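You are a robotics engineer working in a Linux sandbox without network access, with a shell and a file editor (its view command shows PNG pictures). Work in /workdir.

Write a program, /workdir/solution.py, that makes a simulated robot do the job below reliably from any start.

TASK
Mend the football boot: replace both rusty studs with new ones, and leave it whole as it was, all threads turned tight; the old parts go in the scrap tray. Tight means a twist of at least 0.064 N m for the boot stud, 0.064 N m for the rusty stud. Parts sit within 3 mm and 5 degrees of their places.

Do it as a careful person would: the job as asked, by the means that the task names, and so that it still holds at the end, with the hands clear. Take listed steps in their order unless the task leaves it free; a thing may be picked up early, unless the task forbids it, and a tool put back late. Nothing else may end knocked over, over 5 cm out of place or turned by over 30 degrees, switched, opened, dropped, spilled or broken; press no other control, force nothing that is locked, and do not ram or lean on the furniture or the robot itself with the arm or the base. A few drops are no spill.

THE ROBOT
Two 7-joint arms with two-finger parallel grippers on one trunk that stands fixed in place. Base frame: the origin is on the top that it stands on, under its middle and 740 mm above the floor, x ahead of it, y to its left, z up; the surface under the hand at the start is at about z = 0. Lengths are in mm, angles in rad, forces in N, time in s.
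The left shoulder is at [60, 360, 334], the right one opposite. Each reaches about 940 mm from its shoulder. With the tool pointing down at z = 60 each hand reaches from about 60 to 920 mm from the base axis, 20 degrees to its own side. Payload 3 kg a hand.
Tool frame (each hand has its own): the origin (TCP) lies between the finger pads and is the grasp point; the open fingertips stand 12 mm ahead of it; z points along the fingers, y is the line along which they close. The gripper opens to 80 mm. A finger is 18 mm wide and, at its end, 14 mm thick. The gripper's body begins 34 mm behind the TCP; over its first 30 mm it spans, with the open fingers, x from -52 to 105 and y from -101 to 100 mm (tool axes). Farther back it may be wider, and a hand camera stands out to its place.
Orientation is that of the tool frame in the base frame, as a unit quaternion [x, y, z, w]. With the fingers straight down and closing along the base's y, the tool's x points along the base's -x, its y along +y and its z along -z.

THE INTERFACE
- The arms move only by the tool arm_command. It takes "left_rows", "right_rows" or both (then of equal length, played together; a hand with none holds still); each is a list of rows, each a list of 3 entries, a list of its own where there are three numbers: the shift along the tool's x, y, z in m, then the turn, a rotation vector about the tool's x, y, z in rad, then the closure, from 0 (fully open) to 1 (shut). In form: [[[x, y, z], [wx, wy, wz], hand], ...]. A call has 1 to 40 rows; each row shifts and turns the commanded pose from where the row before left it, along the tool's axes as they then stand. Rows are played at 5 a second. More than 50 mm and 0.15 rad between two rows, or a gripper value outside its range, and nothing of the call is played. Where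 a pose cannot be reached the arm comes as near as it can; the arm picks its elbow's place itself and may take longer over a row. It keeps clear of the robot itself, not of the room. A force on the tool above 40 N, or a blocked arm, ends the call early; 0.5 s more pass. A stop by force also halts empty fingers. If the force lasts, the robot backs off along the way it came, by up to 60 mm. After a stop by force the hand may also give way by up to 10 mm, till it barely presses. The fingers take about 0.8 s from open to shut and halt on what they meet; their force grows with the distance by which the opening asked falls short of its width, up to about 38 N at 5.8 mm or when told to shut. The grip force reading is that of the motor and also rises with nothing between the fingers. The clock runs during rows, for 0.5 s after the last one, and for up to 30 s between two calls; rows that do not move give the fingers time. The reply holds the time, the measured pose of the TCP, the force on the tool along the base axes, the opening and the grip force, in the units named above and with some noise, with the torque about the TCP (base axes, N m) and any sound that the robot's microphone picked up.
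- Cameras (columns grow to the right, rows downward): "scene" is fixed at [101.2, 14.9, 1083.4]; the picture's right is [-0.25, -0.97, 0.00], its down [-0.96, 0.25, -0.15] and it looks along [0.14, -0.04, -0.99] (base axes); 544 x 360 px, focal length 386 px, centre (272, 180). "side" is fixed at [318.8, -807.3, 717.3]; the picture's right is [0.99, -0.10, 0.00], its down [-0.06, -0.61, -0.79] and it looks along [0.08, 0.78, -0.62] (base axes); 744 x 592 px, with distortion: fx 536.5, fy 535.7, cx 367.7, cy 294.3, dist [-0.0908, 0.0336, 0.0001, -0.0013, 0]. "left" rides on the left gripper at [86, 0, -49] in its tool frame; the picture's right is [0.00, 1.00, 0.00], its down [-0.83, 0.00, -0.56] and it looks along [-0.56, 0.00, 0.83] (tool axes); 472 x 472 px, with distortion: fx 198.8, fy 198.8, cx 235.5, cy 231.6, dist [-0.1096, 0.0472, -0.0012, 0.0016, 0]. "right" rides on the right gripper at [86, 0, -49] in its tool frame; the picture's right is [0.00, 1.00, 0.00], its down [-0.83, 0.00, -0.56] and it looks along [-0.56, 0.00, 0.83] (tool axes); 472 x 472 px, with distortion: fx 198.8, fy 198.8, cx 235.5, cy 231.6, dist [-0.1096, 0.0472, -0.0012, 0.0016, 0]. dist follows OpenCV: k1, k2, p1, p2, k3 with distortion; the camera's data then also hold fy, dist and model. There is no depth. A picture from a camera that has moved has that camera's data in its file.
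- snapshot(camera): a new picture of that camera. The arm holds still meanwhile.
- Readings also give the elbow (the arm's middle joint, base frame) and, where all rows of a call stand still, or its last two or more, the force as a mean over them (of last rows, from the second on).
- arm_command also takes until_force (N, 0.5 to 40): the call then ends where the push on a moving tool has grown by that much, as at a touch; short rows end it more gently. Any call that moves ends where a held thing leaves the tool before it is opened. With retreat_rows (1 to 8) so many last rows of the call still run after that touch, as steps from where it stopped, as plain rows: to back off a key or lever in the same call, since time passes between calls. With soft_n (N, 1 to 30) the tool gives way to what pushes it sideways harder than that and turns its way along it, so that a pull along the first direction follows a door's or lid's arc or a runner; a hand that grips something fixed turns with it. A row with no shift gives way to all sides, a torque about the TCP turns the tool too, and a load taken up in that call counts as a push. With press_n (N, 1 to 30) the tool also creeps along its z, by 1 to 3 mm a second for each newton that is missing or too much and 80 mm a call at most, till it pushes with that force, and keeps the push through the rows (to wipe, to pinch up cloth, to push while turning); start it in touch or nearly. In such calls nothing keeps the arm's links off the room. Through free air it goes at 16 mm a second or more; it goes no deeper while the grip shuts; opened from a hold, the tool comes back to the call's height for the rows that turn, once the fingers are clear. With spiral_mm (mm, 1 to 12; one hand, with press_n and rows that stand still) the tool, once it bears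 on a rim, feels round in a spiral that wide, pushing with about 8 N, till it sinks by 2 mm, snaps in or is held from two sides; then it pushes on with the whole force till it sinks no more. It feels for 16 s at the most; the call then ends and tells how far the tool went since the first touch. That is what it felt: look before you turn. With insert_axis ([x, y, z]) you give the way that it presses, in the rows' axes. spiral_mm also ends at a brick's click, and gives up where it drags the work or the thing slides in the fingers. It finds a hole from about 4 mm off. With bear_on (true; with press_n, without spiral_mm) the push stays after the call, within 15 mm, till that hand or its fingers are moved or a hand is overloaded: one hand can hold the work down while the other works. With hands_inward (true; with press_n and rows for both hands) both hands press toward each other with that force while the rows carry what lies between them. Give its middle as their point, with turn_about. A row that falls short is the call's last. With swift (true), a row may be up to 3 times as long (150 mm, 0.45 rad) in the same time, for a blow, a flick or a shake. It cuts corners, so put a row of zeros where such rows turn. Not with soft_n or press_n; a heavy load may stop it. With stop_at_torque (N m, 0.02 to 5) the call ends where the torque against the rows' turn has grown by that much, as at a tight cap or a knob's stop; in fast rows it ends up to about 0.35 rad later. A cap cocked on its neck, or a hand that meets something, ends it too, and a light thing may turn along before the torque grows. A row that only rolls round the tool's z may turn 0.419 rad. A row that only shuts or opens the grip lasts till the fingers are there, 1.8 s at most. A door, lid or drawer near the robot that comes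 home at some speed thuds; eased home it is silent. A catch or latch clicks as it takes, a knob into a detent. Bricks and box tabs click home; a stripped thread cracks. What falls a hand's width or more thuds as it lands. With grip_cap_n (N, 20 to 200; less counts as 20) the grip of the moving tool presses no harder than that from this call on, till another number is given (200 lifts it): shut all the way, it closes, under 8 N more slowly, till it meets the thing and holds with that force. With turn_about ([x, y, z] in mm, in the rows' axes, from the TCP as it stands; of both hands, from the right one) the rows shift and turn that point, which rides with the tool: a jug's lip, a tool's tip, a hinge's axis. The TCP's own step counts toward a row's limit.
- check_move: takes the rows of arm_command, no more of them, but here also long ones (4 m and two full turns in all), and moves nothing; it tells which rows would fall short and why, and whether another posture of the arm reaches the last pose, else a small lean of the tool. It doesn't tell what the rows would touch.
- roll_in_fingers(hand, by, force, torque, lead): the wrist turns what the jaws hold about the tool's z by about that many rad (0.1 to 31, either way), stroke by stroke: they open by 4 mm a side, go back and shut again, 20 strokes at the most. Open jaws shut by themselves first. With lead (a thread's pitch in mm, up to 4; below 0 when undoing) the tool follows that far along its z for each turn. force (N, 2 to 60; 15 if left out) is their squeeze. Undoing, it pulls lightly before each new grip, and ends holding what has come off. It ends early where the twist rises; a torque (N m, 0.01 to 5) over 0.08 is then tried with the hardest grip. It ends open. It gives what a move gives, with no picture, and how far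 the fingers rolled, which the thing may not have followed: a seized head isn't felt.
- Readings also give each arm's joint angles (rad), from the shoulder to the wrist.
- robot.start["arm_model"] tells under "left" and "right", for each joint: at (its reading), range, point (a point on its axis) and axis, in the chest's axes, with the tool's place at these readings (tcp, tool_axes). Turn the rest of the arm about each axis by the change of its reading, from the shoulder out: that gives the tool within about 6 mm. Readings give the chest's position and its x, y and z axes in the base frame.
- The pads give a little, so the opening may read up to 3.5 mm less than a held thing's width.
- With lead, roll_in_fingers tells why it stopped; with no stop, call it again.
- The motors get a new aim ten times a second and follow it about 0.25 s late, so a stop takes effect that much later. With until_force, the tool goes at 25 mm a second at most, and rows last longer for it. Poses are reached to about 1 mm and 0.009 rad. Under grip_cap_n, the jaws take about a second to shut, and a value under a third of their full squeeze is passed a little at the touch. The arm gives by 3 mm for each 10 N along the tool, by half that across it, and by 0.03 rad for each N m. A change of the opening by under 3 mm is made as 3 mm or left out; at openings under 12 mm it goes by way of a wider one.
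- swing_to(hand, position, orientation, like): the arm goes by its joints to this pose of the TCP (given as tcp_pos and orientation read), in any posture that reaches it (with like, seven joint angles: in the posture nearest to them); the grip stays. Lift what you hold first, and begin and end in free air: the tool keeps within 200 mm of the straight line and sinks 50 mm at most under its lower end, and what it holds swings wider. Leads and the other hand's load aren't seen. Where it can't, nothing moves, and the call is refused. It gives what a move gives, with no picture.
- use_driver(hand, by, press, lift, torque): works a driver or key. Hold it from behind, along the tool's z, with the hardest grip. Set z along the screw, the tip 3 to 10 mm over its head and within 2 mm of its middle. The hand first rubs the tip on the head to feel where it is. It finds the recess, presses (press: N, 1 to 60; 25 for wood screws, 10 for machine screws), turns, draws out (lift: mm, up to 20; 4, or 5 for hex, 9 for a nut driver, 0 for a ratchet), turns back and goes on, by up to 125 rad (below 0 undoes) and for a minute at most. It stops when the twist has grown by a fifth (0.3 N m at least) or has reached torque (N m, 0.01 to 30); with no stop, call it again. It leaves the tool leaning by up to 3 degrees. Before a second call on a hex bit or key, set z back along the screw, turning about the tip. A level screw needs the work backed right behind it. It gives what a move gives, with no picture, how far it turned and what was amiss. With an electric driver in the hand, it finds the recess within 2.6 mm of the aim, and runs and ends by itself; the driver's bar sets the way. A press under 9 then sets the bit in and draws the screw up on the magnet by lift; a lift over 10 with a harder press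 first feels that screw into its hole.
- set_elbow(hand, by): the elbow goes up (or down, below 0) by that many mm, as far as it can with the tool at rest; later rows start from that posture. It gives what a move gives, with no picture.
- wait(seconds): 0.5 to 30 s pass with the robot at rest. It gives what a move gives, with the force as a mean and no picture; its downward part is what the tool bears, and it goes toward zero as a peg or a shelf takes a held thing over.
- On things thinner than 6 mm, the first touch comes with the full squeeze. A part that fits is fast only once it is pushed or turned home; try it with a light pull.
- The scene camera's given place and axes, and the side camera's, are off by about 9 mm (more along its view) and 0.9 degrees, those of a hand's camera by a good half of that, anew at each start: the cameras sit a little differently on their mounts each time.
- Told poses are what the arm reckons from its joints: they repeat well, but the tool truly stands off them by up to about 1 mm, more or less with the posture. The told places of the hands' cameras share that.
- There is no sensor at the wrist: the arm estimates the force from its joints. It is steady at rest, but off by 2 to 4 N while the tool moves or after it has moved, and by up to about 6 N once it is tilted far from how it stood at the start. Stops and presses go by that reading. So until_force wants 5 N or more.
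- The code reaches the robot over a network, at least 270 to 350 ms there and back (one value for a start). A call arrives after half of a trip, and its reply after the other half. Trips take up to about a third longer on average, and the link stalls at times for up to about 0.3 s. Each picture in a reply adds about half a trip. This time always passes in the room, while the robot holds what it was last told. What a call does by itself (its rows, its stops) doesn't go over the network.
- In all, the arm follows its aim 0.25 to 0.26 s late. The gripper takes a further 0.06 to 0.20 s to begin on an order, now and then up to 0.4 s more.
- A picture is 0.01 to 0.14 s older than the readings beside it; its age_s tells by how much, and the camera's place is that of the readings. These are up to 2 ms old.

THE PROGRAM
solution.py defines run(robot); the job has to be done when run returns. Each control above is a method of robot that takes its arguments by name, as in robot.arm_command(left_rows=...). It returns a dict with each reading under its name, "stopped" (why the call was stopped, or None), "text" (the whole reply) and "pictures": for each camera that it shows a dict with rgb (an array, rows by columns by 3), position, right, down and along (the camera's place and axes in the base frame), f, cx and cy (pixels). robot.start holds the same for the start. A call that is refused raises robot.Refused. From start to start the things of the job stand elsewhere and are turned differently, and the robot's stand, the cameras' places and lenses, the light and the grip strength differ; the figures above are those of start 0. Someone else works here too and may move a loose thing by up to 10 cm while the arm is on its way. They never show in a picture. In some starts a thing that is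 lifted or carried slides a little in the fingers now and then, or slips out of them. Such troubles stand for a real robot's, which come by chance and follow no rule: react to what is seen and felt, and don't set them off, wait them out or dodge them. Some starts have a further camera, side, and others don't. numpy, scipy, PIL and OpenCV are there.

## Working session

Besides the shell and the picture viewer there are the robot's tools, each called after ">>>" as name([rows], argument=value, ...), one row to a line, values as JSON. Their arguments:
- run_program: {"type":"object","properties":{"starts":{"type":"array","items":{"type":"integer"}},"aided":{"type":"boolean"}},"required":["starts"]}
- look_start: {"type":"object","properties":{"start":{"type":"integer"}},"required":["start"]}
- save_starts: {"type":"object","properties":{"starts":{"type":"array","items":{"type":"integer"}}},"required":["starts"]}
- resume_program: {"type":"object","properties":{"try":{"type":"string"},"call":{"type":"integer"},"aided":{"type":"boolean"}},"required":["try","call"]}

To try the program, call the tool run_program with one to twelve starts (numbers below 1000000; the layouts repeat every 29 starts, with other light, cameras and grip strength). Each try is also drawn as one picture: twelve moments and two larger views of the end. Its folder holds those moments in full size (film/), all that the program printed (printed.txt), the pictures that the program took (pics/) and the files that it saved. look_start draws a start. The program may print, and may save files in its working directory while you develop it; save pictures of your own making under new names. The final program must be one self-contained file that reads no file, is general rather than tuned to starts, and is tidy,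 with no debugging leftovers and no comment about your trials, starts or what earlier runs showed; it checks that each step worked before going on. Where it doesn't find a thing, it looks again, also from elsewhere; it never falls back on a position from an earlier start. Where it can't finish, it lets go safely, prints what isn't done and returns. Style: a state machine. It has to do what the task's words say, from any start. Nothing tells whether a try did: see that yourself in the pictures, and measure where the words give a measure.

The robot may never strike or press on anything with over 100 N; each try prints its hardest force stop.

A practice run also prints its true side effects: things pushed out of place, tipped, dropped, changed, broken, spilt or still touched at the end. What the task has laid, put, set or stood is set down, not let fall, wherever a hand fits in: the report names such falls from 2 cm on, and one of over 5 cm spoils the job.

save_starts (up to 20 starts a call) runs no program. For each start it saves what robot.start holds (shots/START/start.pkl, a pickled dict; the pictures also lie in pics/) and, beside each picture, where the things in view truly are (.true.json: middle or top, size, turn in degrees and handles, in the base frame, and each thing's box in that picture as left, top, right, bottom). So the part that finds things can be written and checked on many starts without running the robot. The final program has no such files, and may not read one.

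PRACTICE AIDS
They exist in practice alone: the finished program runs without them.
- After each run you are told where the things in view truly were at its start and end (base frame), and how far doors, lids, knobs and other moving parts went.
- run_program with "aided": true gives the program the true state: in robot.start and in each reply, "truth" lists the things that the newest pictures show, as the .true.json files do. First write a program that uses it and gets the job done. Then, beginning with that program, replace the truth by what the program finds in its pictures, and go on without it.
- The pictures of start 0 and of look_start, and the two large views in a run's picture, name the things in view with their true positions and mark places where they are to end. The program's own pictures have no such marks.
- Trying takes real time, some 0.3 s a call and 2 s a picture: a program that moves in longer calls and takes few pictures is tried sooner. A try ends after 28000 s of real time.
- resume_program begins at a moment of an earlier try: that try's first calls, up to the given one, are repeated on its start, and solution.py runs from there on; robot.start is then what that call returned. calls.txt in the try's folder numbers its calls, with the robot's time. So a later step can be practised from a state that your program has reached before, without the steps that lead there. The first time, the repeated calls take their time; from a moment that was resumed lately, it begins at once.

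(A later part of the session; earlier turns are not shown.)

View /workdir/tmp/m1.png

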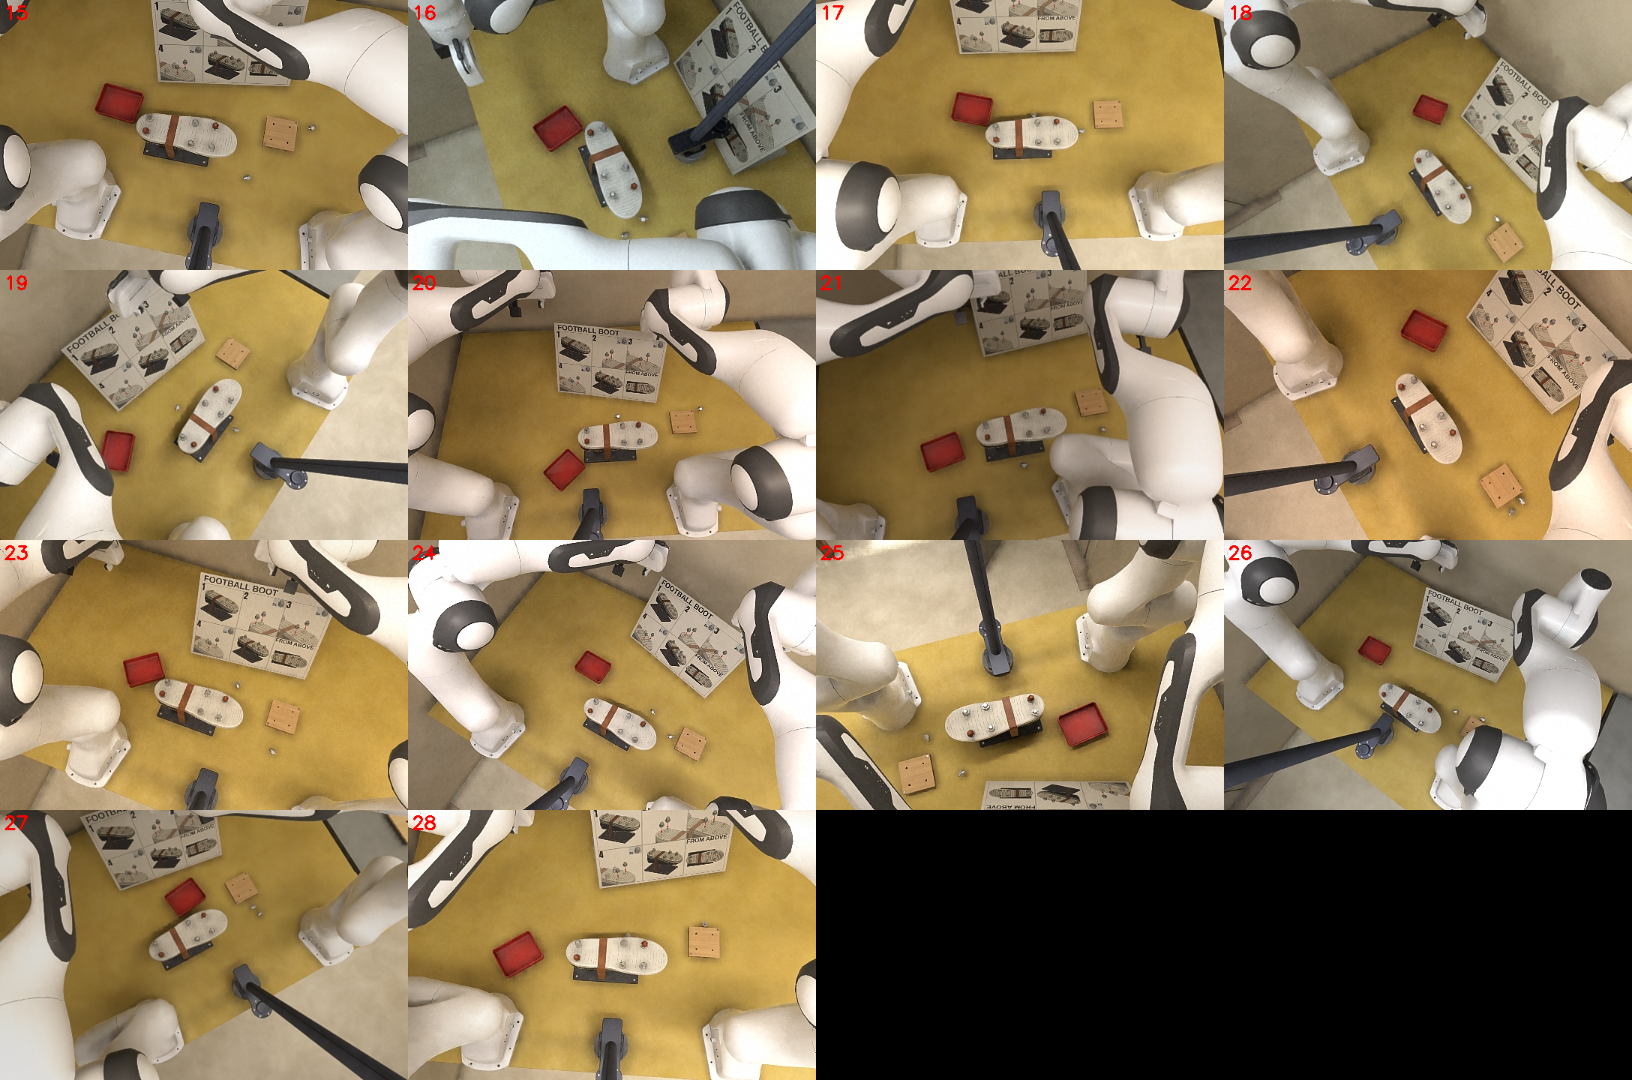

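```bash
cd /workdir; mkdir -p dev; cat > dev/base.py <<'E'
import numpy as np, pickle, cv2, time
from scipy.spatial.transform import Rotation as Rot
def unit(v):
    v=np.asarray(v,float); return v/np.linalg.norm(v)
def frame(z,x):
    z=unit(z); x=np.asarray(x,float); x=unit(x-z*(x@z)); return np.column_stack([x,np.cross(z,x),z])
def down(yaw_deg):
    a=np.radians(yaw_deg); return frame([0,0,-1],[np.cos(a),np.sin(a),0])
class Bot:
    def __init__(s,robot):
        s.r=robot; s.last=robot.start; s.n=0
        s.grip={h:1-robot.start[h+'_width']/80 if robot.start[h+'_grasp_force']<5 else 1.0 for h in('left','right')}
        s.grip={h:float(np.clip(g,0,1)) for h,g in s.grip.items()}
    def pose(s,h):
        return np.array(s.last[h+'_tcp_pos'],float),Rot.from_quat(s.last[h+'_orientation']).as_matrix()
    def call(s,name,**k):
        s.last=getattr(s.r,name)(**k); return s.last
    def rows(s,h,p,R,step=40,astep=0.13,grip=None):
        p0,R0=s.pose(h); rv=Rot.from_matrix(R0.T@R).as_rotvec(); d=np.asarray(p,float)-p0
        n=int(max(1,np.ceil(np.linalg.norm(d)/step),np.ceil(np.linalg.norm(rv)/astep)))
        if grip is not None: s.grip[h]=grip
        out=[]
        for i in range(n):
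            Ri=R0@Rot.from_rotvec(rv*i/n).as_matrix()
            out.append([(Ri.T@d/n/1000).tolist(),(rv/n).tolist(),s.grip[h]])
        return out
    def move(s,h,p,R=None,step=40,astep=0.13,grip=None,**k):
        if R is None: R=s.pose(h)[1]
        rows=s.rows(h,p,R,step,astep,grip)
        for i in range(0,len(rows),40):
            r=s.call('arm_command',**{h+'_rows':rows[i:i+40]},**k)
            if r['stopped']: break
        p1,R1=s.pose(h)
        print('move',h,np.round(p,1),'err',np.round(p1-p,1),round(Rot.from_matrix(R.T@R1).magnitude(),3),'F',r[h+'_force'],'w',r[h+'_width'],'stop',r['stopped'],'q',r[h+'_joint angles'])
        return r
    def setgrip(s,h,w,**k):
        s.grip[h]=float(np.clip(1-w/80,0,1))
        r=s.call('arm_command',**{h+'_rows':[[[0,0,0],[0,0,0],s.grip[h]]]},**k)
        print('grip',h,w,r[h+'_width'],r[h+'_grasp_force'],r[h+'_force'],r[h+'_tcp_pos'])
        return r
    def snap(s,cam,name=None):
        r=s.call('snapshot',camera=cam); s.n+=1
        pickle.dump(r,open(f'{name or "s%02d"%s.n}.pkl','wb'))
        return r
def campose(target,dist,look,xhint):
    """tool pose whose camera looks along look at target"""
    look=unit(look); Rc=frame(look,xhint)
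    # camera axes in tool: along=(-.5624,0,.8269); up=(.8269,0,.5624)
    Ct=frame([-.5624,0,.8269],[.8269,0,.5624])
    R=Rc@Ct.T
    return np.asarray(target,float)-look*dist-R@np.array([86,0,-49.]),R
E
cat > dev/e1.py <<'E'
def run(robot):
    b=Bot(robot); h='right'
    print([m for m in dir(robot) if not m.startswith('_')])
    r=b.move(h,[420,-300,380],down(180))
    print(r['text']); print(list(r['pictures']))
    b.move(h,[330,-370,200],down(180)); r=b.snap(h); print(r['text'])
    b.move(h,[330,-370,60],down(180)); b.snap(h)
    b.move(h,[339,-352,25],down(180)); b.snap(h)
    b.move(h,[339,-352,25],down(126)); b.snap(h)
    b.move(h,[310,-270,50],down(180)); b.snap(h)
    b.move(h,[330,-300,260],down(180))
    b.move(h,[290,-60,260],down(180)); b.snap(h)
    b.move(h,[276,-74,185],down(180)); b.snap(h)
    b.move(h,[276,-74,185],down(270)); b.snap(h)
    b.move(h,[330,-74,260],down(270))
    b.move(h,[400,-74,330],down(180))
    p,R=campose([651,-12,133],260,[1,0,-.8],[0,0,1]); print(p,R)
    b.snap('side'); b.snap('scene')
    print(robot.check_move(right_rows=b.rows(h,p,R,200,1))['text'])
E
cat dev/base.py dev/e1.py > solution.py
```

```text
(no output)
```

>>> run_program(starts=[0], aided=true)

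```text
start 0: the program crashed; ended at 7 s after 3 calls; force stops 0; side effects: none; picture: runs/004_start0/film.png
truly, at the start (base frame, mm): boot stud middle [266.0, 108.0, 150.0], turned -90.0 degrees; boot stud middle [307.0, -391.0, 8.0], turned -118.0 degrees; boot stud middle [276.0, -18.0, 150.0], turned -90.0 degrees; boot stud middle [215.0, -18.0, 150.0], turned -90.0 degrees; boot stud middle [339.0, -352.0, 8.0], turned -144.0 degrees; boot stud middle [216.0, -74.0, 150.0], turned -90.0 degrees; rusty stud middle [226.0, 108.0, 150.0], turned -90.0 degrees; rusty stud middle [276.0, -74.0, 150.0], turned -90.0 degrees; scrap top [201.0, 206.0, 4.0], turned -167.0 degrees; leaflet middle [651.0, -12.0, 133.0], turned -90.0 degrees
truly, at the end (base frame, mm): boot stud middle [266.0, 108.0, 150.0], turned -90.0 degrees; boot stud middle [307.0, -391.0, 8.0], turned -118.0 degrees; boot stud middle [276.0, -18.0, 150.0], turned -90.0 degrees; boot stud middle [215.0, -18.0, 150.0], turned -90.0 degrees; boot stud middle [339.0, -352.0, 8.0], turned -144.0 degrees; boot stud middle [216.0, -74.0, 150.0], turned -90.0 degrees; rusty stud middle [226.0, 108.0, 150.0], turned -90.0 degrees; rusty stud middle [276.0, -74.0, 150.0], turned -90.0 degrees; scrap top [201.0, 206.0, 4.0], turned -167.0 degrees; leaflet middle [651.0, -12.0, 133.0], turned -90.0 degrees
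['Refused', 'start']
move right [ 420 -300  380] err [ 0.6  0.  -0.5] 0.002 F [1.8, 1.3, -0.7] w 79.9 stop None q [0.127, -0.604, 0.031, 2.525, 0.019, 1.218, 0.148]
time: 2.9
left_tcp_pos: [480.3, 211.3, 375.9]
left_orientation: [0.0, 1.0, 0.0, 0.0]
left_force: [-0.1, -0.5, 0.3]
left_torque: [0.0, 0.05, 0.0]
left_width: 79.9
left_grasp_force: 0.1
left_joint angles: [0.168, -0.344, 0.155, 2.318, 0.058, 1.164, 0.293]
left_elbow: [27.9, 351.9, 659.0]
right_tcp_pos: [420.6, -300.0, 379.5]
right_orientation: [0.001, 1.0, 0.0, 0.0]
right_force: [1.8, 1.3, -0.7]
right_torque: [0.16, 0.18, 0.02]
right_width: 79.9
right_grasp_force: 0.1
right_joint angles: [0.127, -0.604, 0.031, 2.525, 0.019, 1.218, 0.148]
right_elbow: [-50.9, -372.0, 640.9]
right joints allow a turn about the tool's z of: [2.967, -4.887]
chest position: [0.1, 0.1, 334.2]
chest axes: [[1.0, 0.0, 0.0], [0.0, 1.0, 0.0], [0.0, 0.0, 1.0]]
[]
move right [ 330 -370  200] err [-0.5  0.2  0.3] 0.003 F [0.6, 2.5, 2.2] w 79.9 stop None q [0.621, -0.929, -0.862, 3.033, -0.806, 1.0, 0.525]
taken
Traceback (most recent call last):
  File "solution.py", line 58, in run
    b.move(h,[330,-370,60],down(180)); b.snap(h)
    ~~~~~~^^^^^^^^^^^^^^^^^^^^^^^^^^^
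  File "solution.py", line 29, in move
    rows=s.rows(h,p,R,step,astep,grip)
  File "solution.py", line 19, in rows
    p0,R0=s.pose(h); rv=Rot.from_matrix(R0.T@R).as_rotvec(); d=np.asarray(p,float)-p0
          ~~~~~~^^^
  File "solution.py", line 15, in pose
    return np.array(s.last[h+'_tcp_pos'],float),Rot.from_quat(s.last[h+'_orientation']).as_matrix()
                    ~~~~~~^^^^^^^^^^^^^^
KeyError: 'right_tcp_pos'
```

```bash
cd /workdir; python3 - <<'E'
s=open('dev/base.py').read()
s=s.replace("r=s.call('snapshot',camera=cam); s.n+=1\n        pickle.dump(r,","r=s.r.snapshot(camera=cam); s.n+=1\n        pickle.dump({**s.last,**r},")
open('dev/base.py','w').write(s)
s=open('dev/e1.py').read()
s=s.replace("print(r['text']); print(list(r['pictures']))","").replace("print(r['text'])","print(list(r))").replace("[330,-370,200]","[360,-370,200]").replace("[330,-370,60]","[350,-370,60]")
open('dev/e1.py','w').write(s)
E
cat dev/base.py dev/e1.py > solution.py
```

```text
(no output)
```

>>> run_program(starts=[0], aided=true)

```text
start 0: the program ran to its end; ended at 33 s after 23 calls; force stops 2, the hardest at 157 N; side effects: none; picture: runs/005_start0/film.png
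truly, at the start (base frame, mm): boot stud middle [266.0, 108.0, 150.0], turned -90.0 degrees; boot stud middle [307.0, -391.0, 8.0], turned -118.0 degrees; boot stud middle [276.0, -18.0, 150.0], turned -90.0 degrees; boot stud middle [215.0, -18.0, 150.0], turned -90.0 degrees; boot stud middle [339.0, -352.0, 8.0], turned -144.0 degrees; boot stud middle [216.0, -74.0, 150.0], turned -90.0 degrees; rusty stud middle [226.0, 108.0, 150.0], turned -90.0 degrees; rusty stud middle [276.0, -74.0, 150.0], turned -90.0 degrees; scrap top [201.0, 206.0, 4.0], turned -167.0 degrees; leaflet middle [651.0, -12.0, 133.0], turned -90.0 degrees
truly, at the end (base frame, mm): boot stud middle [266.0, 108.0, 150.0], turned -90.0 degrees; boot stud middle [307.0, -391.0, 8.0], turned -118.0 degrees; boot stud middle [276.0, -18.0, 150.0], turned -90.0 degrees; boot stud middle [215.0, -18.0, 150.0], turned -90.0 degrees; boot stud middle [339.0, -352.0, 8.0], turned -144.0 degrees; boot stud middle [216.0, -74.0, 150.0], turned -90.0 degrees; rusty stud middle [226.0, 108.0, 150.0], turned -90.0 degrees; rusty stud middle [276.0, -74.0, 150.0], turned -90.0 degrees; scrap top [201.0, 206.0, 4.0], turned -167.0 degrees; leaflet middle [651.0, -12.0, 133.0], turned -90.0 degrees
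['Refused', 'start']
move right [ 420 -300  380] err [ 0.6  0.  -0.5] 0.002 F [1.8, 1.3, -0.7] w 79.9 stop None q [0.127, -0.604, 0.031, 2.525, 0.019, 1.218, 0.148]
move right [ 360 -370  200] err [-0.3  0.4  0. ] 0.002 F [0.4, 1.7, 1.7] w 79.9 stop None q [0.03, -0.571, -0.08, 3.002, -0.063, 0.71, 0.012]
['stopped', 'text', 'taken', 'truth', 'pictures']
move right [ 350 -370   60] err [ 1.4 -0.7  0.9] 0.0 F [1.3, 1.5, 1.8] w 79.9 stop None q [-1.426, -0.663, 1.815, 2.887, 1.484, 0.644, -1.011]
move right [ 339 -352   25] err [ 0.9 -1.1  3.4] 0.002 F [-0.1, 0.3, 1.4] w 79.9 stop stopped in row 2 (right hand): the force on the tool passed its limit at 157 N (the readings are from after the stop); the commanded pose is now the measured one q [-1.515, -0.703, 2.021, 2.859, 1.672, 0.627, -1.072]
move right [ 339 -352   25] err [ 0.4 -1.3  3.4] 0.872 F [0.3, 2.2, 0.1] w 79.9 stop stopped in row 2 (right hand): the force on the tool passed its limit at 40 N (the readings are from after the stop); the commanded pose is now the measured one q [-1.518, -0.7, 2.021, 2.859, 1.67, 0.627, -1.005]
move right [ 310 -270   50] err [ 0.1  0.4 -0.2] 0.006 F [1.8, 1.0, 0.7] w 79.9 stop None q [-1.101, -0.52, 1.911, 2.937, 1.536, 0.483, -0.672]
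move right [ 330 -300  260] err [-0.4 -0.4  0.3] 0.007 F [2.7, 0.8, 1.7] w 79.9 stop None q [-0.586, -1.152, 0.843, 2.923, 0.787, 1.3, -0.426]
move right [290 -60 260] err [ 1.  -0.4  0. ] 0.007 F [1.6, 0.8, 1.4] w 79.9 stop None q [-0.38, -1.176, 1.178, 2.611, 1.047, 1.421, 0.11]
move right [276 -74 185] err [-0.5 -0.4 -0.3] 0.007 F [2.8, 2.1, 3.6] w 79.9 stop None q [-0.344, -1.176, 1.367, 2.726, 1.22, 1.292, 0.086]
move right [276 -74 185] err [-0.3 -0.2  0. ] 0.008 F [1.4, 0.7, 0.6] w 79.9 stop None q [-0.278, -0.948, 1.321, 2.745, 1.087, 1.093, -1.419]
move right [330 -74 260] err [ 0.2 -0.8  0.2] 0.006 F [0.9, 3.0, 0.0] w 79.9 stop None q [-0.41, -0.932, 1.159, 2.59, 0.897, 1.227, -1.438]
move right [400 -74 330] err [0.3 0.3 0.8] 0.008 F [-0.2, 1.6, 0.9] w 79.9 stop None q [-0.782, -1.115, 1.152, 2.325, 0.967, 1.529, -0.051]
[490.17094029 -12.         205.88620798] [[ 0.0773975   0.          0.99700031]
 [ 0.         -1.          0.        ]
 [ 0.99700031  0.         -0.0773975 ]]
right hand would fall short: row 3, 4 (row 3: joint 5 at its end (1 is at the shoulder); short by 16.0 mm and 0.297 rad; another posture of the arm reaches the last pose)
```

```bash
cd /workdir; ls runs/005_start0 runs/005_start0/pics | head -80; cat runs/005_start0/calls.txt | head -8 | cut -c1-200; cat > dev/mont.py <<'E'
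import sys,cv2,numpy as np,pickle
def mont(ims,cols,out,labels=None):
    h=max(i.shape[0] for i in ims); w=max(i.shape[1] for i in ims)
    rows=(len(ims)+cols-1)//cols
    M=np.zeros((rows*h,cols*w,3),np.uint8)
    for k,i in enumerate(ims):
        if i.ndim==2: i=cv2.cvtColor(i,cv2.COLOR_GRAY2BGR)
        y,x=k//cols*h,k%cols*w
        M[y:y+i.shape[0],x:x+i.shape[1]]=i
        if labels: cv2.putText(M,str(labels[k]),(x+3,y+14),0,0.45,(0,0,255),1)
    cv2.imwrite(out,M)
if __name__=='__main__':
    fs=sys.argv[3:]
    mont([cv2.imread(f) for f in fs],int(sys.argv[2]),sys.argv[1],[f.split('/')[-1][:-4] for f in fs])
E
python3 dev/mont.py tmp/m.png 3 runs/005_start0/pics/*right.png
```

```text
runs/005_start0:
calls.txt
film
film.png
pics
printed.txt
s01.pkl
s02.pkl
s03.pkl
s04.pkl
s05.pkl
s06.pkl
s07.pkl
s08.pkl
s09.pkl
s10.pkl
solution.py

runs/005_start0/pics:
000_left.json
000_left.png
000_right.json
000_right.png
000_scene.json
000_scene.png
000_side.json
000_side.png
003_right.json
003_right.png
006_right.json
006_right.png
009_right.json
009_right.png
011_right.json
011_right.png
013_right.json
013_right.png
017_right.json
017_right.png
019_right.json
019_right.png
022_right.json
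022_right.png
026_side.json
026_side.png
027_scene.json
027_scene.png
1 2.9 s arm_command
2 4.8 s arm_command
3 5.1 s snapshot
4 8.7 s arm_command
5 9.0 s snapshot
6 10.8 s arm_command
7 11.1 s snapshot
8 12.5 s arm_command
```

View /workdir/tmp/m.png

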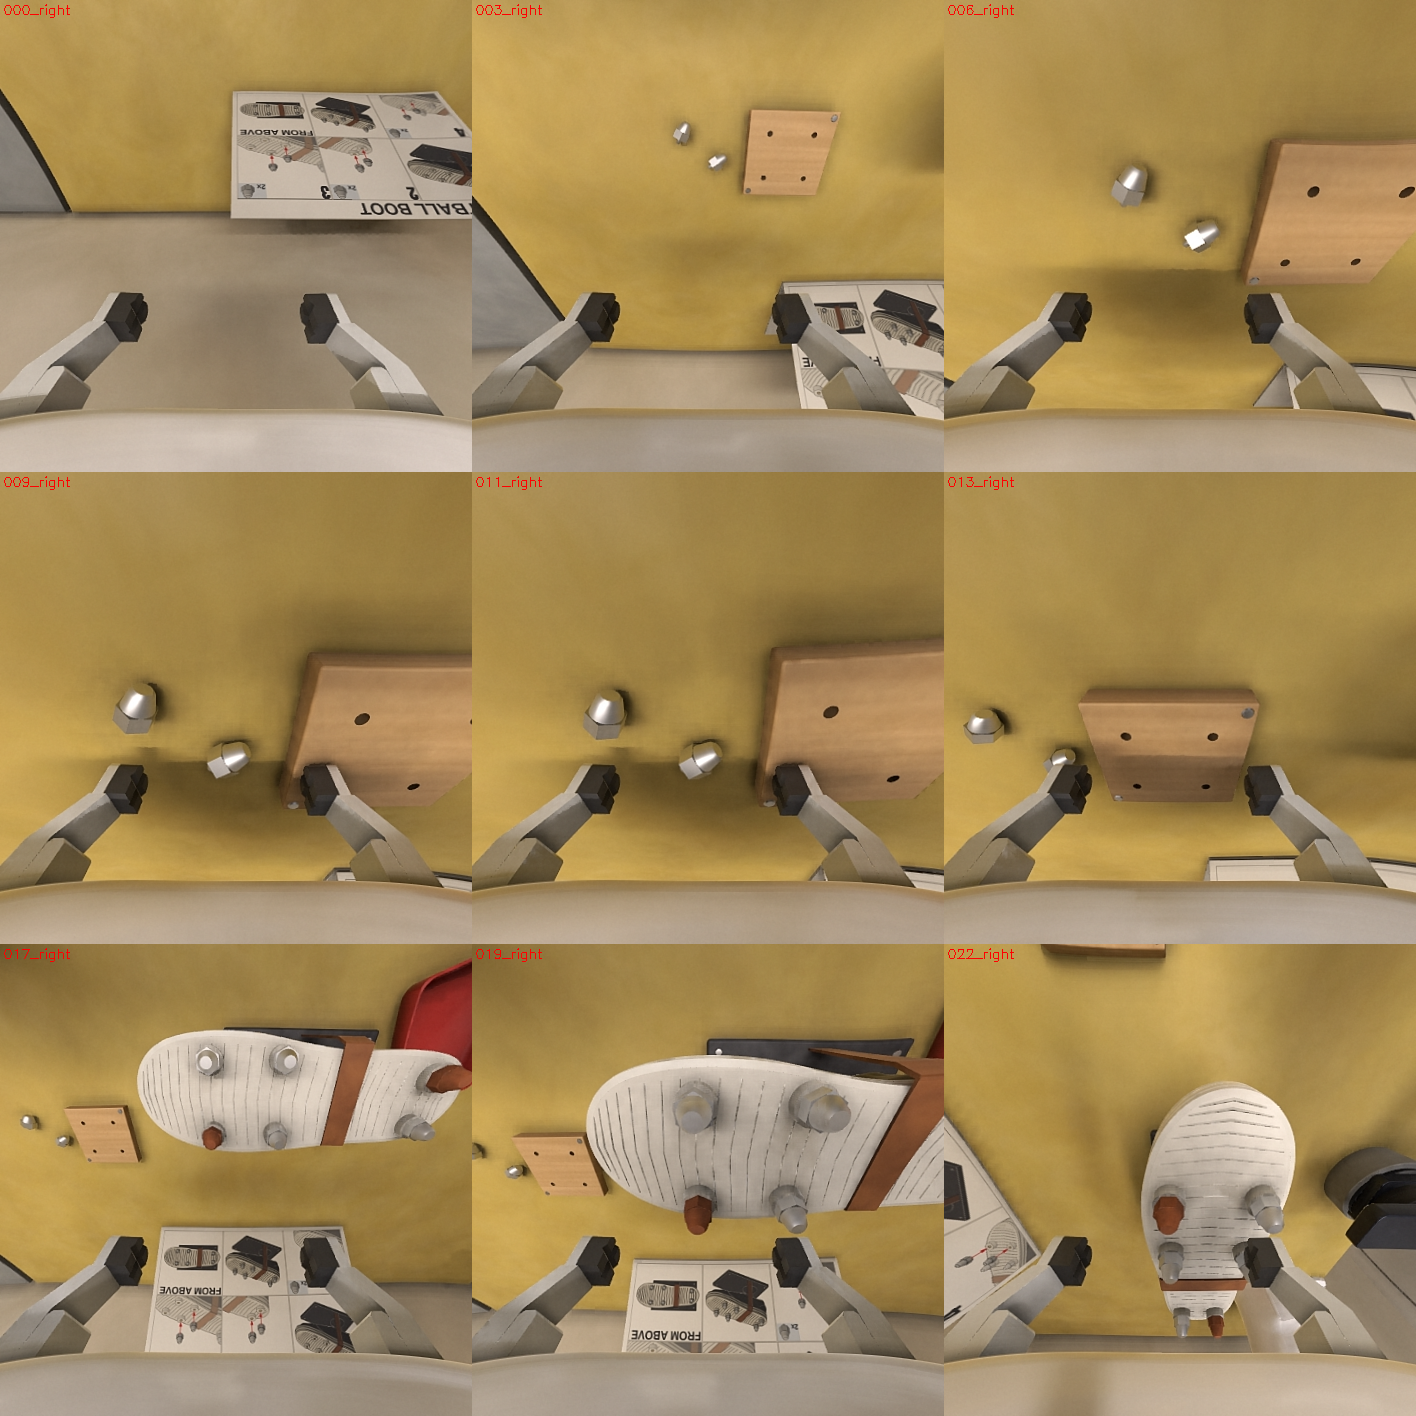

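```bash
cd /workdir; python3 - <<'E'
import cv2,sys
sys.path.insert(0,'dev')
from mont import mont
def crop(f,x,y,r,s=400):
    im=cv2.imread(f); return cv2.resize(im[max(0,y-r):y+r,max(0,x-r):x+r],(s,s),interpolation=cv2.INTER_CUBIC)
d='runs/005_start0/pics/'
ims=[crop(d+'003_right.png',228,147,40),crop(d+'006_right.png',222,210,70),crop(d+'009_right.png',185,260,80),crop(d+'019_right.png',270,220,90),
crop(d+'022_right.png',275,290,90),crop(d+'000_side.png',335,480,40),crop(d+'000_side.png',285,290,80),crop(d+'009_right.png',130,318,40)]
mont(ims,4,'tmp/m.png')
im=cv2.imread('shots/1/pics/000_right.png'); 
import pickle
s=pickle.load(open('shots/9/start.pkl','rb')); im=s['pictures']['scene']['rgb'][:,:,::-1]
import numpy as np
M=cv2.getPerspectiveTransform(np.float32([[59,76],[222,-38],[287,72],[141,176]]),np.float32([[0,0],[1000,0],[1000,700],[0,700]]))
cv2.imwrite('tmp/l.png',cv2.warpPerspective(im,M,(1000,700),flags=cv2.INTER_CUBIC))
E
```

```text
(no output)
```

View /workdir/tmp/m.png

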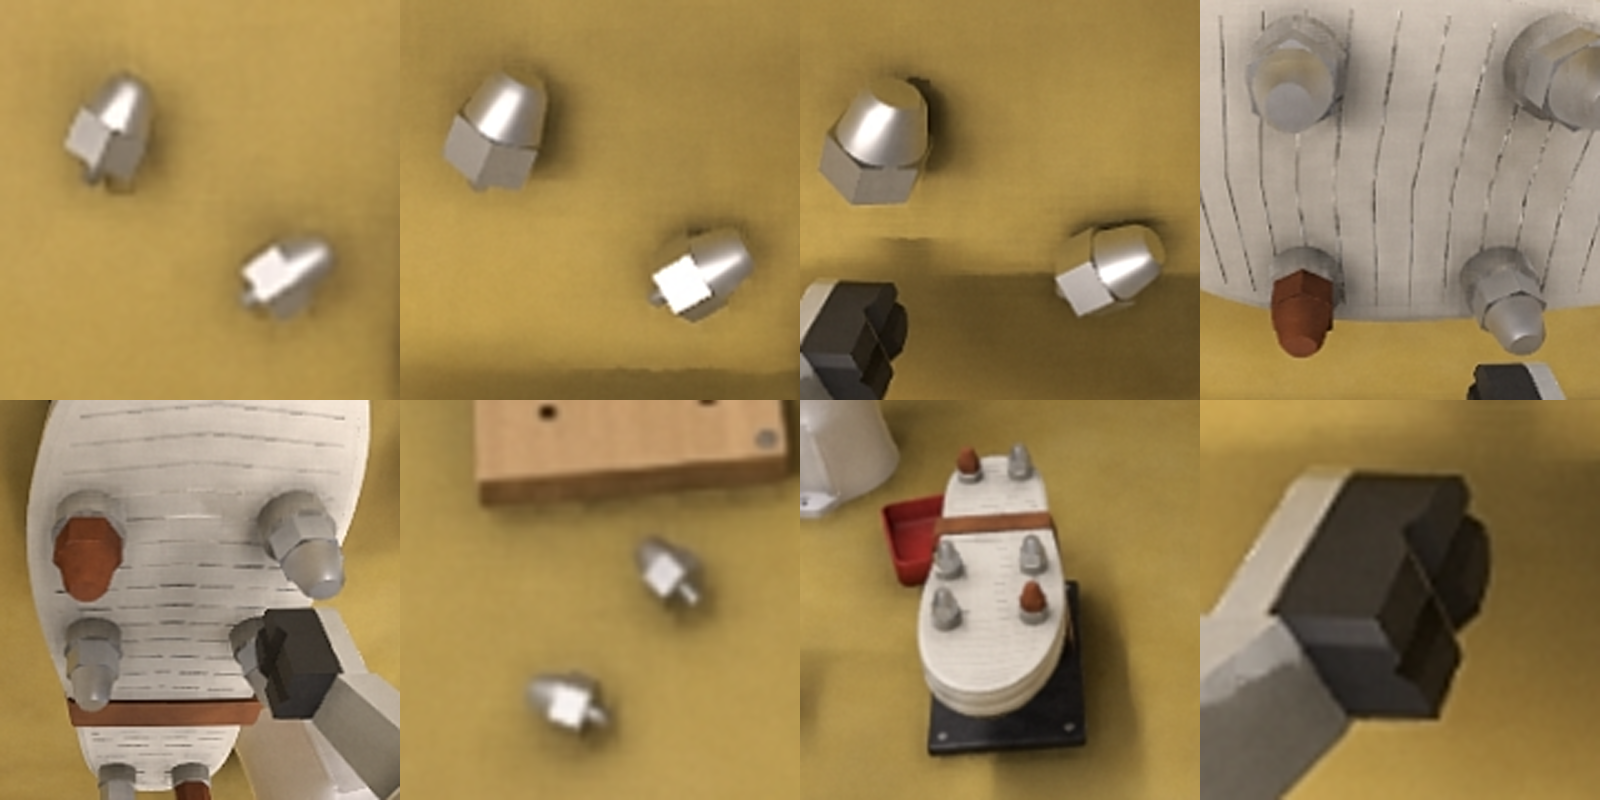

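```bash
cd /workdir; cat > dev/e2.py <<'E'
def short(r,h='right'):
    t=[l for l in r['text'].split('\n') if not l.startswith(('left_','chest','right_'))]
    print('   ',t,r[h+'_tcp_pos'],r[h+'_width'],r[h+'_force'],r[h+'_torque'],r[h+'_joint angles'][6])
def tr(r):
    print([ (t['name'],t['centre'],t['yaw'],t['tilt'],t['foot_top_z']) for t in r['truth'] if t['name']=='rusty stud'])
def run(robot):
    b=Bot(robot); h='right'
    b.move(h,[420,-100,380],down(180))
    b.setgrip(h,30)
    p,R=campose([400,-100,440],260,[0,-1,0],[0,0,1])
    print(p,R)
    try:
        r=b.call('swing_to',hand='left',position=p.tolist(),orientation=Rot.from_matrix(R).as_quat().tolist()); short(r,'left')
    except robot.Refused as e: print(e)
    b.snap('left')
    b.move(h,[420,-100,380],down(90)); b.snap('left')
    b.move(h,[420,-100,380],down(180))
    b.move(h,[420,-100,380],down(270)); b.snap('left')
    b.move(h,[420,-100,380],down(180))
    b.move(h,[420,-100,380],frame([1,0,-1],[-1,0,0])); 
    b.move(h,[450,-100,380],frame([1,0,-.3],[-1,0,0])); b.snap('left'); b.snap(h)
    b.move(h,[420,-100,380],down(180))
    b.call('swing_to',hand='left',position=[450,350,400],orientation=[0,1,0,0])
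    b.move(h,[276,-74,230],down(180))
    b.move(h,[276,-74,180],down(180),step=15)
    b.move(h,[276,-74,157],down(180),step=5,until_force=6); tr(b.snap(h))
    r=b.call('roll_in_fingers',hand=h,by=-6.28,force=15,lead=-0.8); short(r); tr(b.snap(h))
    for i in range(3):
        r=b.call('roll_in_fingers',hand=h,by=-20,force=15,lead=-0.8); short(r); tr(b.snap(h))
        if r[h+'_width']<19: break
E
cat dev/base.py dev/e2.py > solution.py
```

```text
(no output)
```

>>> run_program(starts=[0], aided=true)

```text
start 0: the program ran to its end; ended at 204 s after 26 calls; force stops 0; side effects: fb rusty4 is still touched; picture: runs/006_start0/film.png
truly, at the start (base frame, mm): boot stud middle [266.0, 108.0, 150.0], turned -90.0 degrees; boot stud middle [307.0, -391.0, 8.0], turned -118.0 degrees; boot stud middle [276.0, -18.0, 150.0], turned -90.0 degrees; boot stud middle [215.0, -18.0, 150.0], turned -90.0 degrees; boot stud middle [339.0, -352.0, 8.0], turned -144.0 degrees; boot stud middle [216.0, -74.0, 150.0], turned -90.0 degrees; rusty stud middle [226.0, 108.0, 150.0], turned -90.0 degrees; rusty stud middle [276.0, -74.0, 150.0], turned -90.0 degrees; scrap top [201.0, 206.0, 4.0], turned -167.0 degrees; leaflet middle [651.0, -12.0, 133.0], turned -90.0 degrees
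truly, at the end (base frame, mm): boot stud middle [266.0, 108.0, 150.0], turned -90.0 degrees; boot stud middle [307.0, -391.0, 8.0], turned -118.0 degrees; boot stud middle [276.0, -18.0, 150.0], turned -90.0 degrees; boot stud middle [215.0, -18.0, 150.0], turned -90.0 degrees; boot stud middle [339.0, -352.0, 8.0], turned -144.0 degrees; boot stud middle [216.0, -74.0, 150.0], turned -90.0 degrees; rusty stud middle [226.0, 108.0, 150.0], turned -90.0 degrees; rusty stud middle [276.0, -74.0, 159.0], turned -49.0 degrees; scrap top [201.0, 206.0, 4.0], turned -167.0 degrees; scrap tray middle [201.0, 206.0, 14.0], turned -167.0 degrees; leaflet middle [651.0, -12.0, 133.0], turned -90.0 degrees
387  0.         -0.82687628]
 [ 0.82687628  0.          0.56238387]]
it found no way there; nothing moved
move right [ 420 -100  380] err [-0.4 -0.6 -0.5] 0.004 F [2.9, 2.3, 2.4] w 30.0 stop None q [0.084, -0.398, 0.485, 2.313, 0.194, 1.192, 2.037]
move right [ 420 -100  380] err [-0.2  0.1 -0.3] 0.01 F [2.7, 3.0, 1.4] w 30.0 stop None q [0.326, -0.361, 0.271, 2.316, 0.103, 1.176, 0.532]
move right [ 420 -100  380] err [-0.2  0.1 -0.1] 0.003 F [-0.1, 1.6, 1.0] w 30.0 stop None q [0.543, -0.347, 0.075, 2.313, 0.026, 1.178, -0.965]
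move right [ 420 -100  380] err [ 0.1 -0.2 -0.6] 0.006 F [1.8, 2.1, -0.1] w 30.0 stop None q [0.314, -0.363, 0.279, 2.316, 0.108, 1.176, 0.538]
move right [ 420 -100  380] err [-0.7  0.2  0.9] 0.01 F [-1.5, 2.6, 3.9] w 30.0 stop None q [0.108, -0.714, 0.595, 2.763, -0.298, 0.374, 0.951]
move right [ 450 -100  380] err [ 0.9  0.1 -0.8] 0.003 F [-5.2, 4.1, 5.4] w 30.0 stop None q [-0.513, -1.101, 1.141, 2.862, -0.38, -0.239, 1.339]
move right [ 420 -100  380] err [-1.4  0.   0.6] 0.009 F [1.9, 0.6, 3.1] w 30.0 stop None q [0.353, -0.363, 0.244, 2.316, 0.099, 1.182, 0.543]
move right [276 -74 230] err [ 0.4 -1.4 -0.5] 0.008 F [1.7, 2.5, 2.7] w 30.0 stop None q [0.515, -0.463, 0.438, 2.793, 0.267, 0.798, 0.726]
move right [276 -74 180] err [0.2 0.5 0.1] 0.009 F [1.4, 0.8, 1.5] w 30.0 stop None q [0.497, -0.321, 0.48, 2.84, 0.255, 0.6, 0.74]
move right [276 -74 157] err [-0.4 -0.2 -0.3] 0.007 F [2.3, 1.4, 3.5] w 30.0 stop None q [0.48, -0.241, 0.496, 2.85, 0.241, 0.518, 0.756]
[('rusty stud', [226.0, 108.0, 150.0], -90.0, 0, [137.0, 162.0]), ('rusty stud', [276.0, -74.0, 150.0], -90.0, 0, [137.0, 162.0])]
    ['time: 59.2', 'fingers rolled: -6.283', 'strokes: 3'] [276.5, -73.7, 157.3] 28.5 [-0.1, 2.5, 0.8] [-0.02, -0.02, -0.03] -2.222
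[('rusty stud', [226.0, 108.0, 150.0], -90.0, 0, [137.0, 162.0]), ('rusty stud', [276.0, -74.0, 150.0], -120.0, 0, [138.0, 163.0])]
    ['time: 131.7', 'fingers rolled: -16.93', 'strokes: 6'] [276.5, -73.7, 159.6] 25.5 [0.4, 3.1, 0.5] [-0.05, 0.02, -0.05] -3.395
[('rusty stud', [226.0, 108.0, 150.0], -90.0, 0, [137.0, 162.0]), ('rusty stud', [276.0, -74.0, 153.0], 131.0, 0, [140.0, 165.0])]
    ['time: 203.0', 'fingers rolled: -15.708', 'strokes: 6', 'stopped: it has come off its thread and is still held'] [276.2, -73.4, 166.3] 15.5 [3.2, 1.6, 0.4] [-0.01, 0.29, -0.02] -3.402
[('rusty stud', [226.0, 108.0, 150.0], -90.0, 0, [137.0, 162.0]), ('rusty stud', [276.0, -74.0, 159.0], -49.0, 0, [146.0, 172.0])]
```

```bash
cd /workdir; ls runs/006_start0/pics/*.png; cat runs/006_start0/calls.txt | tr '\n' ';'; python3 dev/mont.py tmp/m.png 3 $(ls runs/006_start0/pics/*right.png | tail -5) runs/006_start0/film/$(ls runs/006_start0/film | tail -1); ls runs/006_start0/film; python3 -c "
import cv2,glob
print([cv2.imread(f).shape for f in sorted(glob.glob('runs/006_start0/film/*'))])"
```

```text
runs/006_start0/pics/000_left.png
runs/006_start0/pics/000_right.png
runs/006_start0/pics/000_scene.png
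runs/006_start0/pics/000_side.png
runs/006_start0/pics/004_left.png
runs/006_start0/pics/007_left.png
runs/006_start0/pics/011_left.png
runs/006_start0/pics/016_left.png
runs/006_start0/pics/017_right.png
runs/006_start0/pics/025_right.png
runs/006_start0/pics/028_right.png
runs/006_start0/pics/031_right.png
runs/006_start0/pics/034_right.png
1 2.3 s arm_command;2 3.7 s arm_command;3 4.3 s snapshot;4 7.9 s arm_command;5 8.2 s snapshot;6 11.7 s arm_command;7 15.1 s arm_command;8 15.5 s snapshot;9 19.0 s arm_command;10 21.2 s arm_command;11 22.8 s arm_command;12 23.1 s snapshot;13 23.6 s snapshot;14 26.5 s arm_command;15 28.6 s swing_to;16 30.6 s arm_command;17 32.4 s arm_command;18 34.2 s arm_command;19 34.5 s snapshot;20 59.2 s roll_in_fingers;21 59.5 s snapshot;22 131.7 s roll_in_fingers;23 132.1 s snapshot;24 203.0 s roll_in_fingers;25 203.3 s snapshot;00_0s.png
01_8s.png
02_15s.png
03_15s.png
04_21s.png
05_27s.png
06_32s.png
07_59s.png
08_132s.png
09_132s.png
10_203s.png
11_204s.png
[(400, 640, 3), (400, 640, 3), (400, 640, 3), (400, 640, 3), (400, 640, 3), (400, 640, 3), (400, 640, 3), (400, 640, 3), (400, 640, 3), (400, 640, 3), (400, 640, 3), (400, 640, 3)]
```

View /workdir/runs/006_start0/film.png

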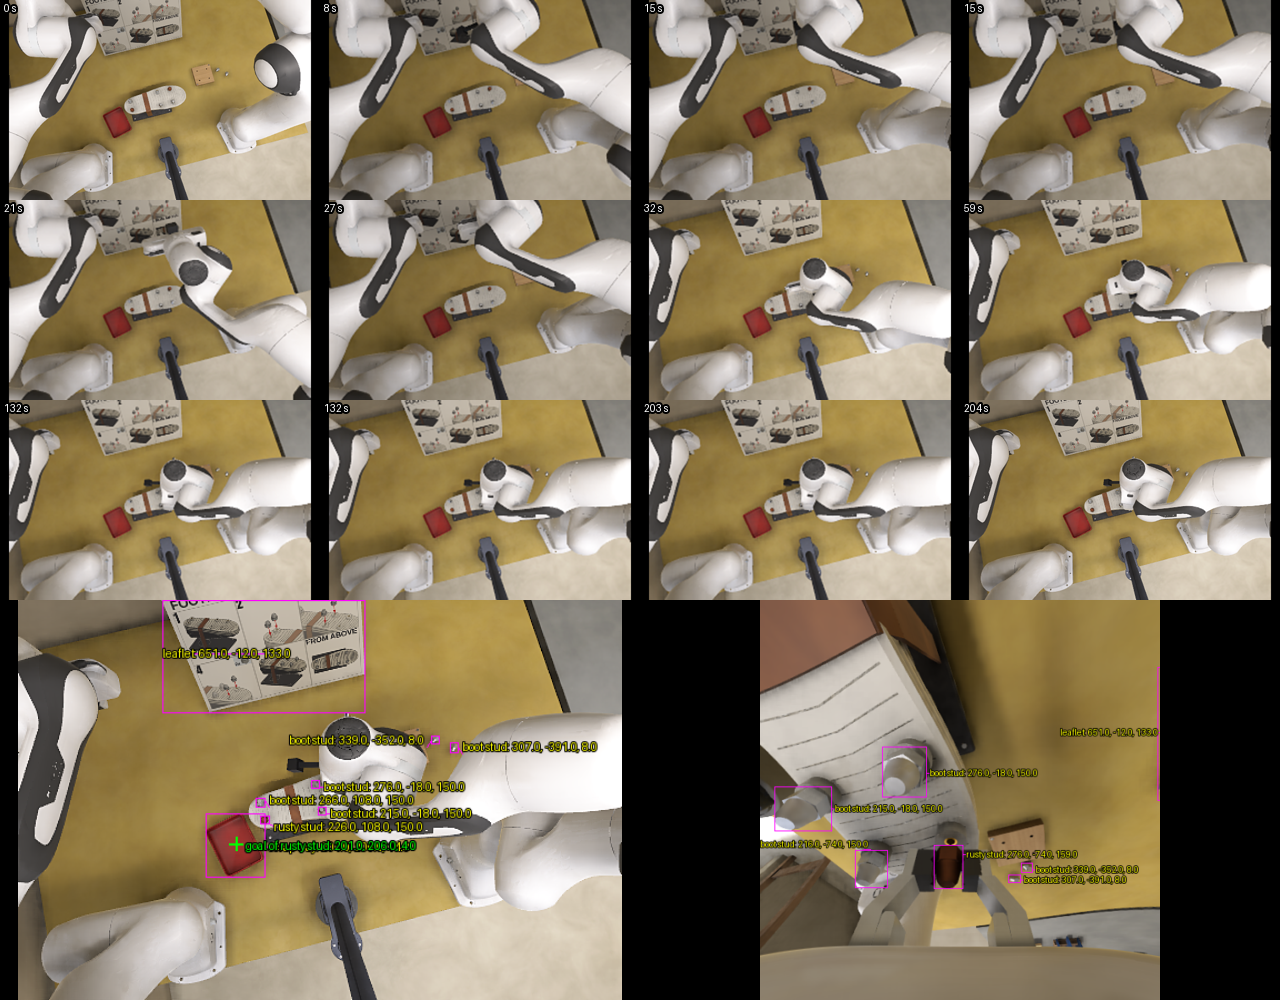

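```bash
cd /workdir; cat > dev/kin.py <<'E'
import numpy as np
from scipy.spatial.transform import Rotation as Rot
UPPER,FORE,BEND,WRIST,REACH=316.,384.,82.5,88.,207.
QLO=np.array([-2.86234,-1.72788,-2.86234,0.10472,-2.86234,-0.57596,-3.64774])
QHI=np.array([2.86234,1.72788,2.86234,3.03687,2.86234,3.12414,2.07694])
SH=np.array([60.,-360,334.1])
M={'right':np.array([1.,1,1]),'left':np.array([1.,-1,1])}
def rz(a):
    c,s=np.cos(a),np.sin(a); R=np.zeros(np.shape(a)+(3,3)); R[...,0,0]=R[...,1,1]=c; R[...,1,0]=s; R[...,0,1]=-s; R[...,2,2]=1; return R
def ry(a):
    c,s=np.cos(a),np.sin(a); R=np.zeros(np.shape(a)+(3,3)); R[...,0,0]=R[...,2,2]=c; R[...,0,2]=s; R[...,2,0]=-s; R[...,1,1]=1; return R
def frames(h,q):
    q=np.asarray(q,float); Rs=[];Ps=[]
    R=np.eye(3); P=np.broadcast_to(SH,q.shape[:-1]+(3,))
    offs=[None,None,None,(BEND,0,UPPER),(-BEND,0,FORE),None,(-WRIST,0,REACH)]
    for j in range(7):
        if offs[j]: P=P+R@np.array(offs[j])
        R=R@(ry if j%2 else rz)(q[...,j]); Rs.append(R); Ps.append(P)
    m=M[h]
    return np.stack(Ps,-2)*m,np.stack(Rs,-3)*m[:,None]
def fk(h,q):
    P,R=frames(h,q); return P[...,6,:],R[...,6,:,:]*M[h]
def ik(h,p,R,n=72):
    m=M[h]; p=np.asarray(p,float)*m; R=R*m[:,None]*m
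    q7=np.linspace(QLO[6],QHI[6],n)
    R6=R@rz(-q7); W=p-R6@np.array([-WRIST,0,REACH]); d=W-SH; L=np.linalg.norm(d,axis=-1)
    a,b=np.hypot(UPPER,BEND),np.hypot(FORE,BEND)
    with np.errstate(invalid='ignore'):
        q4=np.arccos((L*L-a*a-b*b)/(2*a*b))+np.arctan2(BEND,UPPER)+np.arctan2(BEND,FORE)
        d4=np.einsum('nji,j->ni',ry(q4),np.array([BEND,0,UPPER]))+np.array([-BEND,0,FORE])
        d6=np.einsum('nji,nj->ni',R6,d); out=[]
        for s in(1,-1):
            q6=np.arctan2(-d6[:,0],d6[:,2])+s*np.arccos(d4[:,2]/np.hypot(d6[:,0],d6[:,2]))
            d5=np.einsum('nij,nj->ni',ry(q6),d6)
            q5=np.arctan2(-d5[:,1]*np.sign(d4[:,0]),d5[:,0]*np.sign(d4[:,0]))
            R3=R6@ry(-q6)@rz(-q5)@ry(-q4)
            for t in(1,-1):
                q2=t*np.arccos(np.clip(R3[:,2,2],-1,1)); q1=np.arctan2(t*R3[:,1,2],t*R3[:,0,2]); q3=np.arctan2(t*R3[:,2,1],-t*R3[:,2,0])
                out.append(np.stack([q1,q2,q3,q4,q5,(q6+1.5)%(2*np.pi)-1.5,q7],-1))
    q=np.concatenate(out); return q[((q>=QLO)&(q<=QHI)).all(1)]
LINKS=[(0,(0,-80,0),58),(0,(0,-30,0),60),(0,(0,0,-110),62),(0,(0,0,-170),60),
(1,(0,30,0),60),(1,(0,80,0),58),(1,(0,0,110),62),(1,(0,0,170),60),
(2,(0,0,216),60),(2,(20,10,260),55),(2,(80,60,316),55),(2,(80,20,316),55),
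(3,(0,-20,0),55),(3,(0,-60,0),55),(3,(-80,0,95),60),(3,(-60,-10,55),58),
(4,(0,55,0),55),(4,(0,80,0),52),(4,(0,0,-225),60),(4,(0,45,-180),52),(4,(0,75,-140),38),(4,(0,85,-100),36),(4,(0,92,-55),38),
(5,(0,0,0),56),(5,(-45,0,-10),55),(5,(-85,0,-35),52),(5,(-88,0,15),50)]
def spheres(h,q):
    P,R=frames(h,q); j=[l[0] for l in LINKS]; c=np.array([l[1] for l in LINKS],float)
    return P[...,j,:]+np.einsum('...nij,nj->...ni',R[...,j,:,:],c),np.array([l[2] for l in LINKS],float)
def project(pic,X):
    Rc=np.array([pic['right'],pic['down'],pic['along']]); c=(np.asarray(X,float)-pic['position'])@Rc.T
    x,y=c[...,0]/c[...,2],c[...,1]/c[...,2]
    k1,k2,p1,p2,k3=pic.get('dist',np.zeros(5)); r2=x*x+y*y; g=1+k1*r2+k2*r2**2+k3*r2**3
    x,y=x*g+2*p1*x*y+p2*(r2+2*x*x),y*g+p1*(r2+2*y*y)+2*p2*x*y
    return np.stack([x*pic['f']+pic['cx'],y*pic.get('fy',pic['f'])+pic['cy']],-1),c[...,2]
E
cat > tmp/t.py <<'E'
import sys; sys.path.insert(0,'dev')
from kin import *; import pickle,cv2
from mont import mont
ims=[]
for i in (0,6,7,1):
    s=pickle.load(open(f'shots/{i}/start.pkl','rb'))
    for h in('left','right'):
        q=np.array(s[h+'_joint angles']); p,R=fk(h,q); print(np.round(p-s[h+'_tcp_pos'],2),Rot.from_matrix(R.T@Rot.from_quat(s[h+'_orientation']).as_matrix()).magnitude())
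        Q=ik(h,p,R); pp,RR=fk(h,Q); print(len(Q),np.abs(pp-p).max(),np.abs(RR-R).max(),np.abs(Q-q).max(1).min())
    pic=s['pictures']['side' if i in(0,1) else 'scene']; k=800/pic['rgb'].shape[1]
    im=cv2.resize(pic['rgb'][:,:,::-1],None,fx=k,fy=k,interpolation=cv2.INTER_CUBIC)
    for h in('left','right'):
        c,r=spheres(h,s[h+'_joint angles']); uv,z=project(pic,c)
        for u,zz,rr in zip(uv,z,r):
            if zz>100: cv2.circle(im,(int(u[0]*k),int(u[1]*k)),int(rr*pic['f']/zz*k),(0,0,255) if h=='left' else (255,0,0),1)
    ims.append(im[:540])
mont(ims,2,'tmp/m.png')
E
python3 tmp/t.py
```

```text
[ 0.02  0.07 -0.04] 0.001241148180832705
45 2.8421709430404007e-13 4.724715898466597e-16 0.03621032175255173
[ 0.13  0.06 -0.63] 0.001218701637658427
37 3.979039320256561e-13 8.95008893386784e-16 0.10480954143861311
[-0.45 -0.15 -0.41] 0.0030679990938341476
41 6.252776074688882e-13 1.9316145905001747e-15 0.25798592640514945
[-0.38  0.52  0.08] 0.0015240641660554104
44 4.547473508864641e-13 1.056555017087124e-15 0.49470783241031985
[ 0.23 -0.31  0.29] 0.0008200270782559083
44 6.252776074688882e-13 1.3673957799387182e-15 0.4832002603861742
[ 0.49 -0.83  0.74] 0.002663879504081758
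40 2.2737367544323206e-12 3.357123606884116e-15 0.6080665413998741
[-0.   -0.15 -0.38] 0.002446147411892663
49 2.2737367544323206e-13 3.9879666409448067e-16 0.025280853073714887
[-0.3   0.56 -0.21] 0.0019273886754204855
41 3.751665644813329e-12 5.4795577797417394e-15 0.0660126658346391
```

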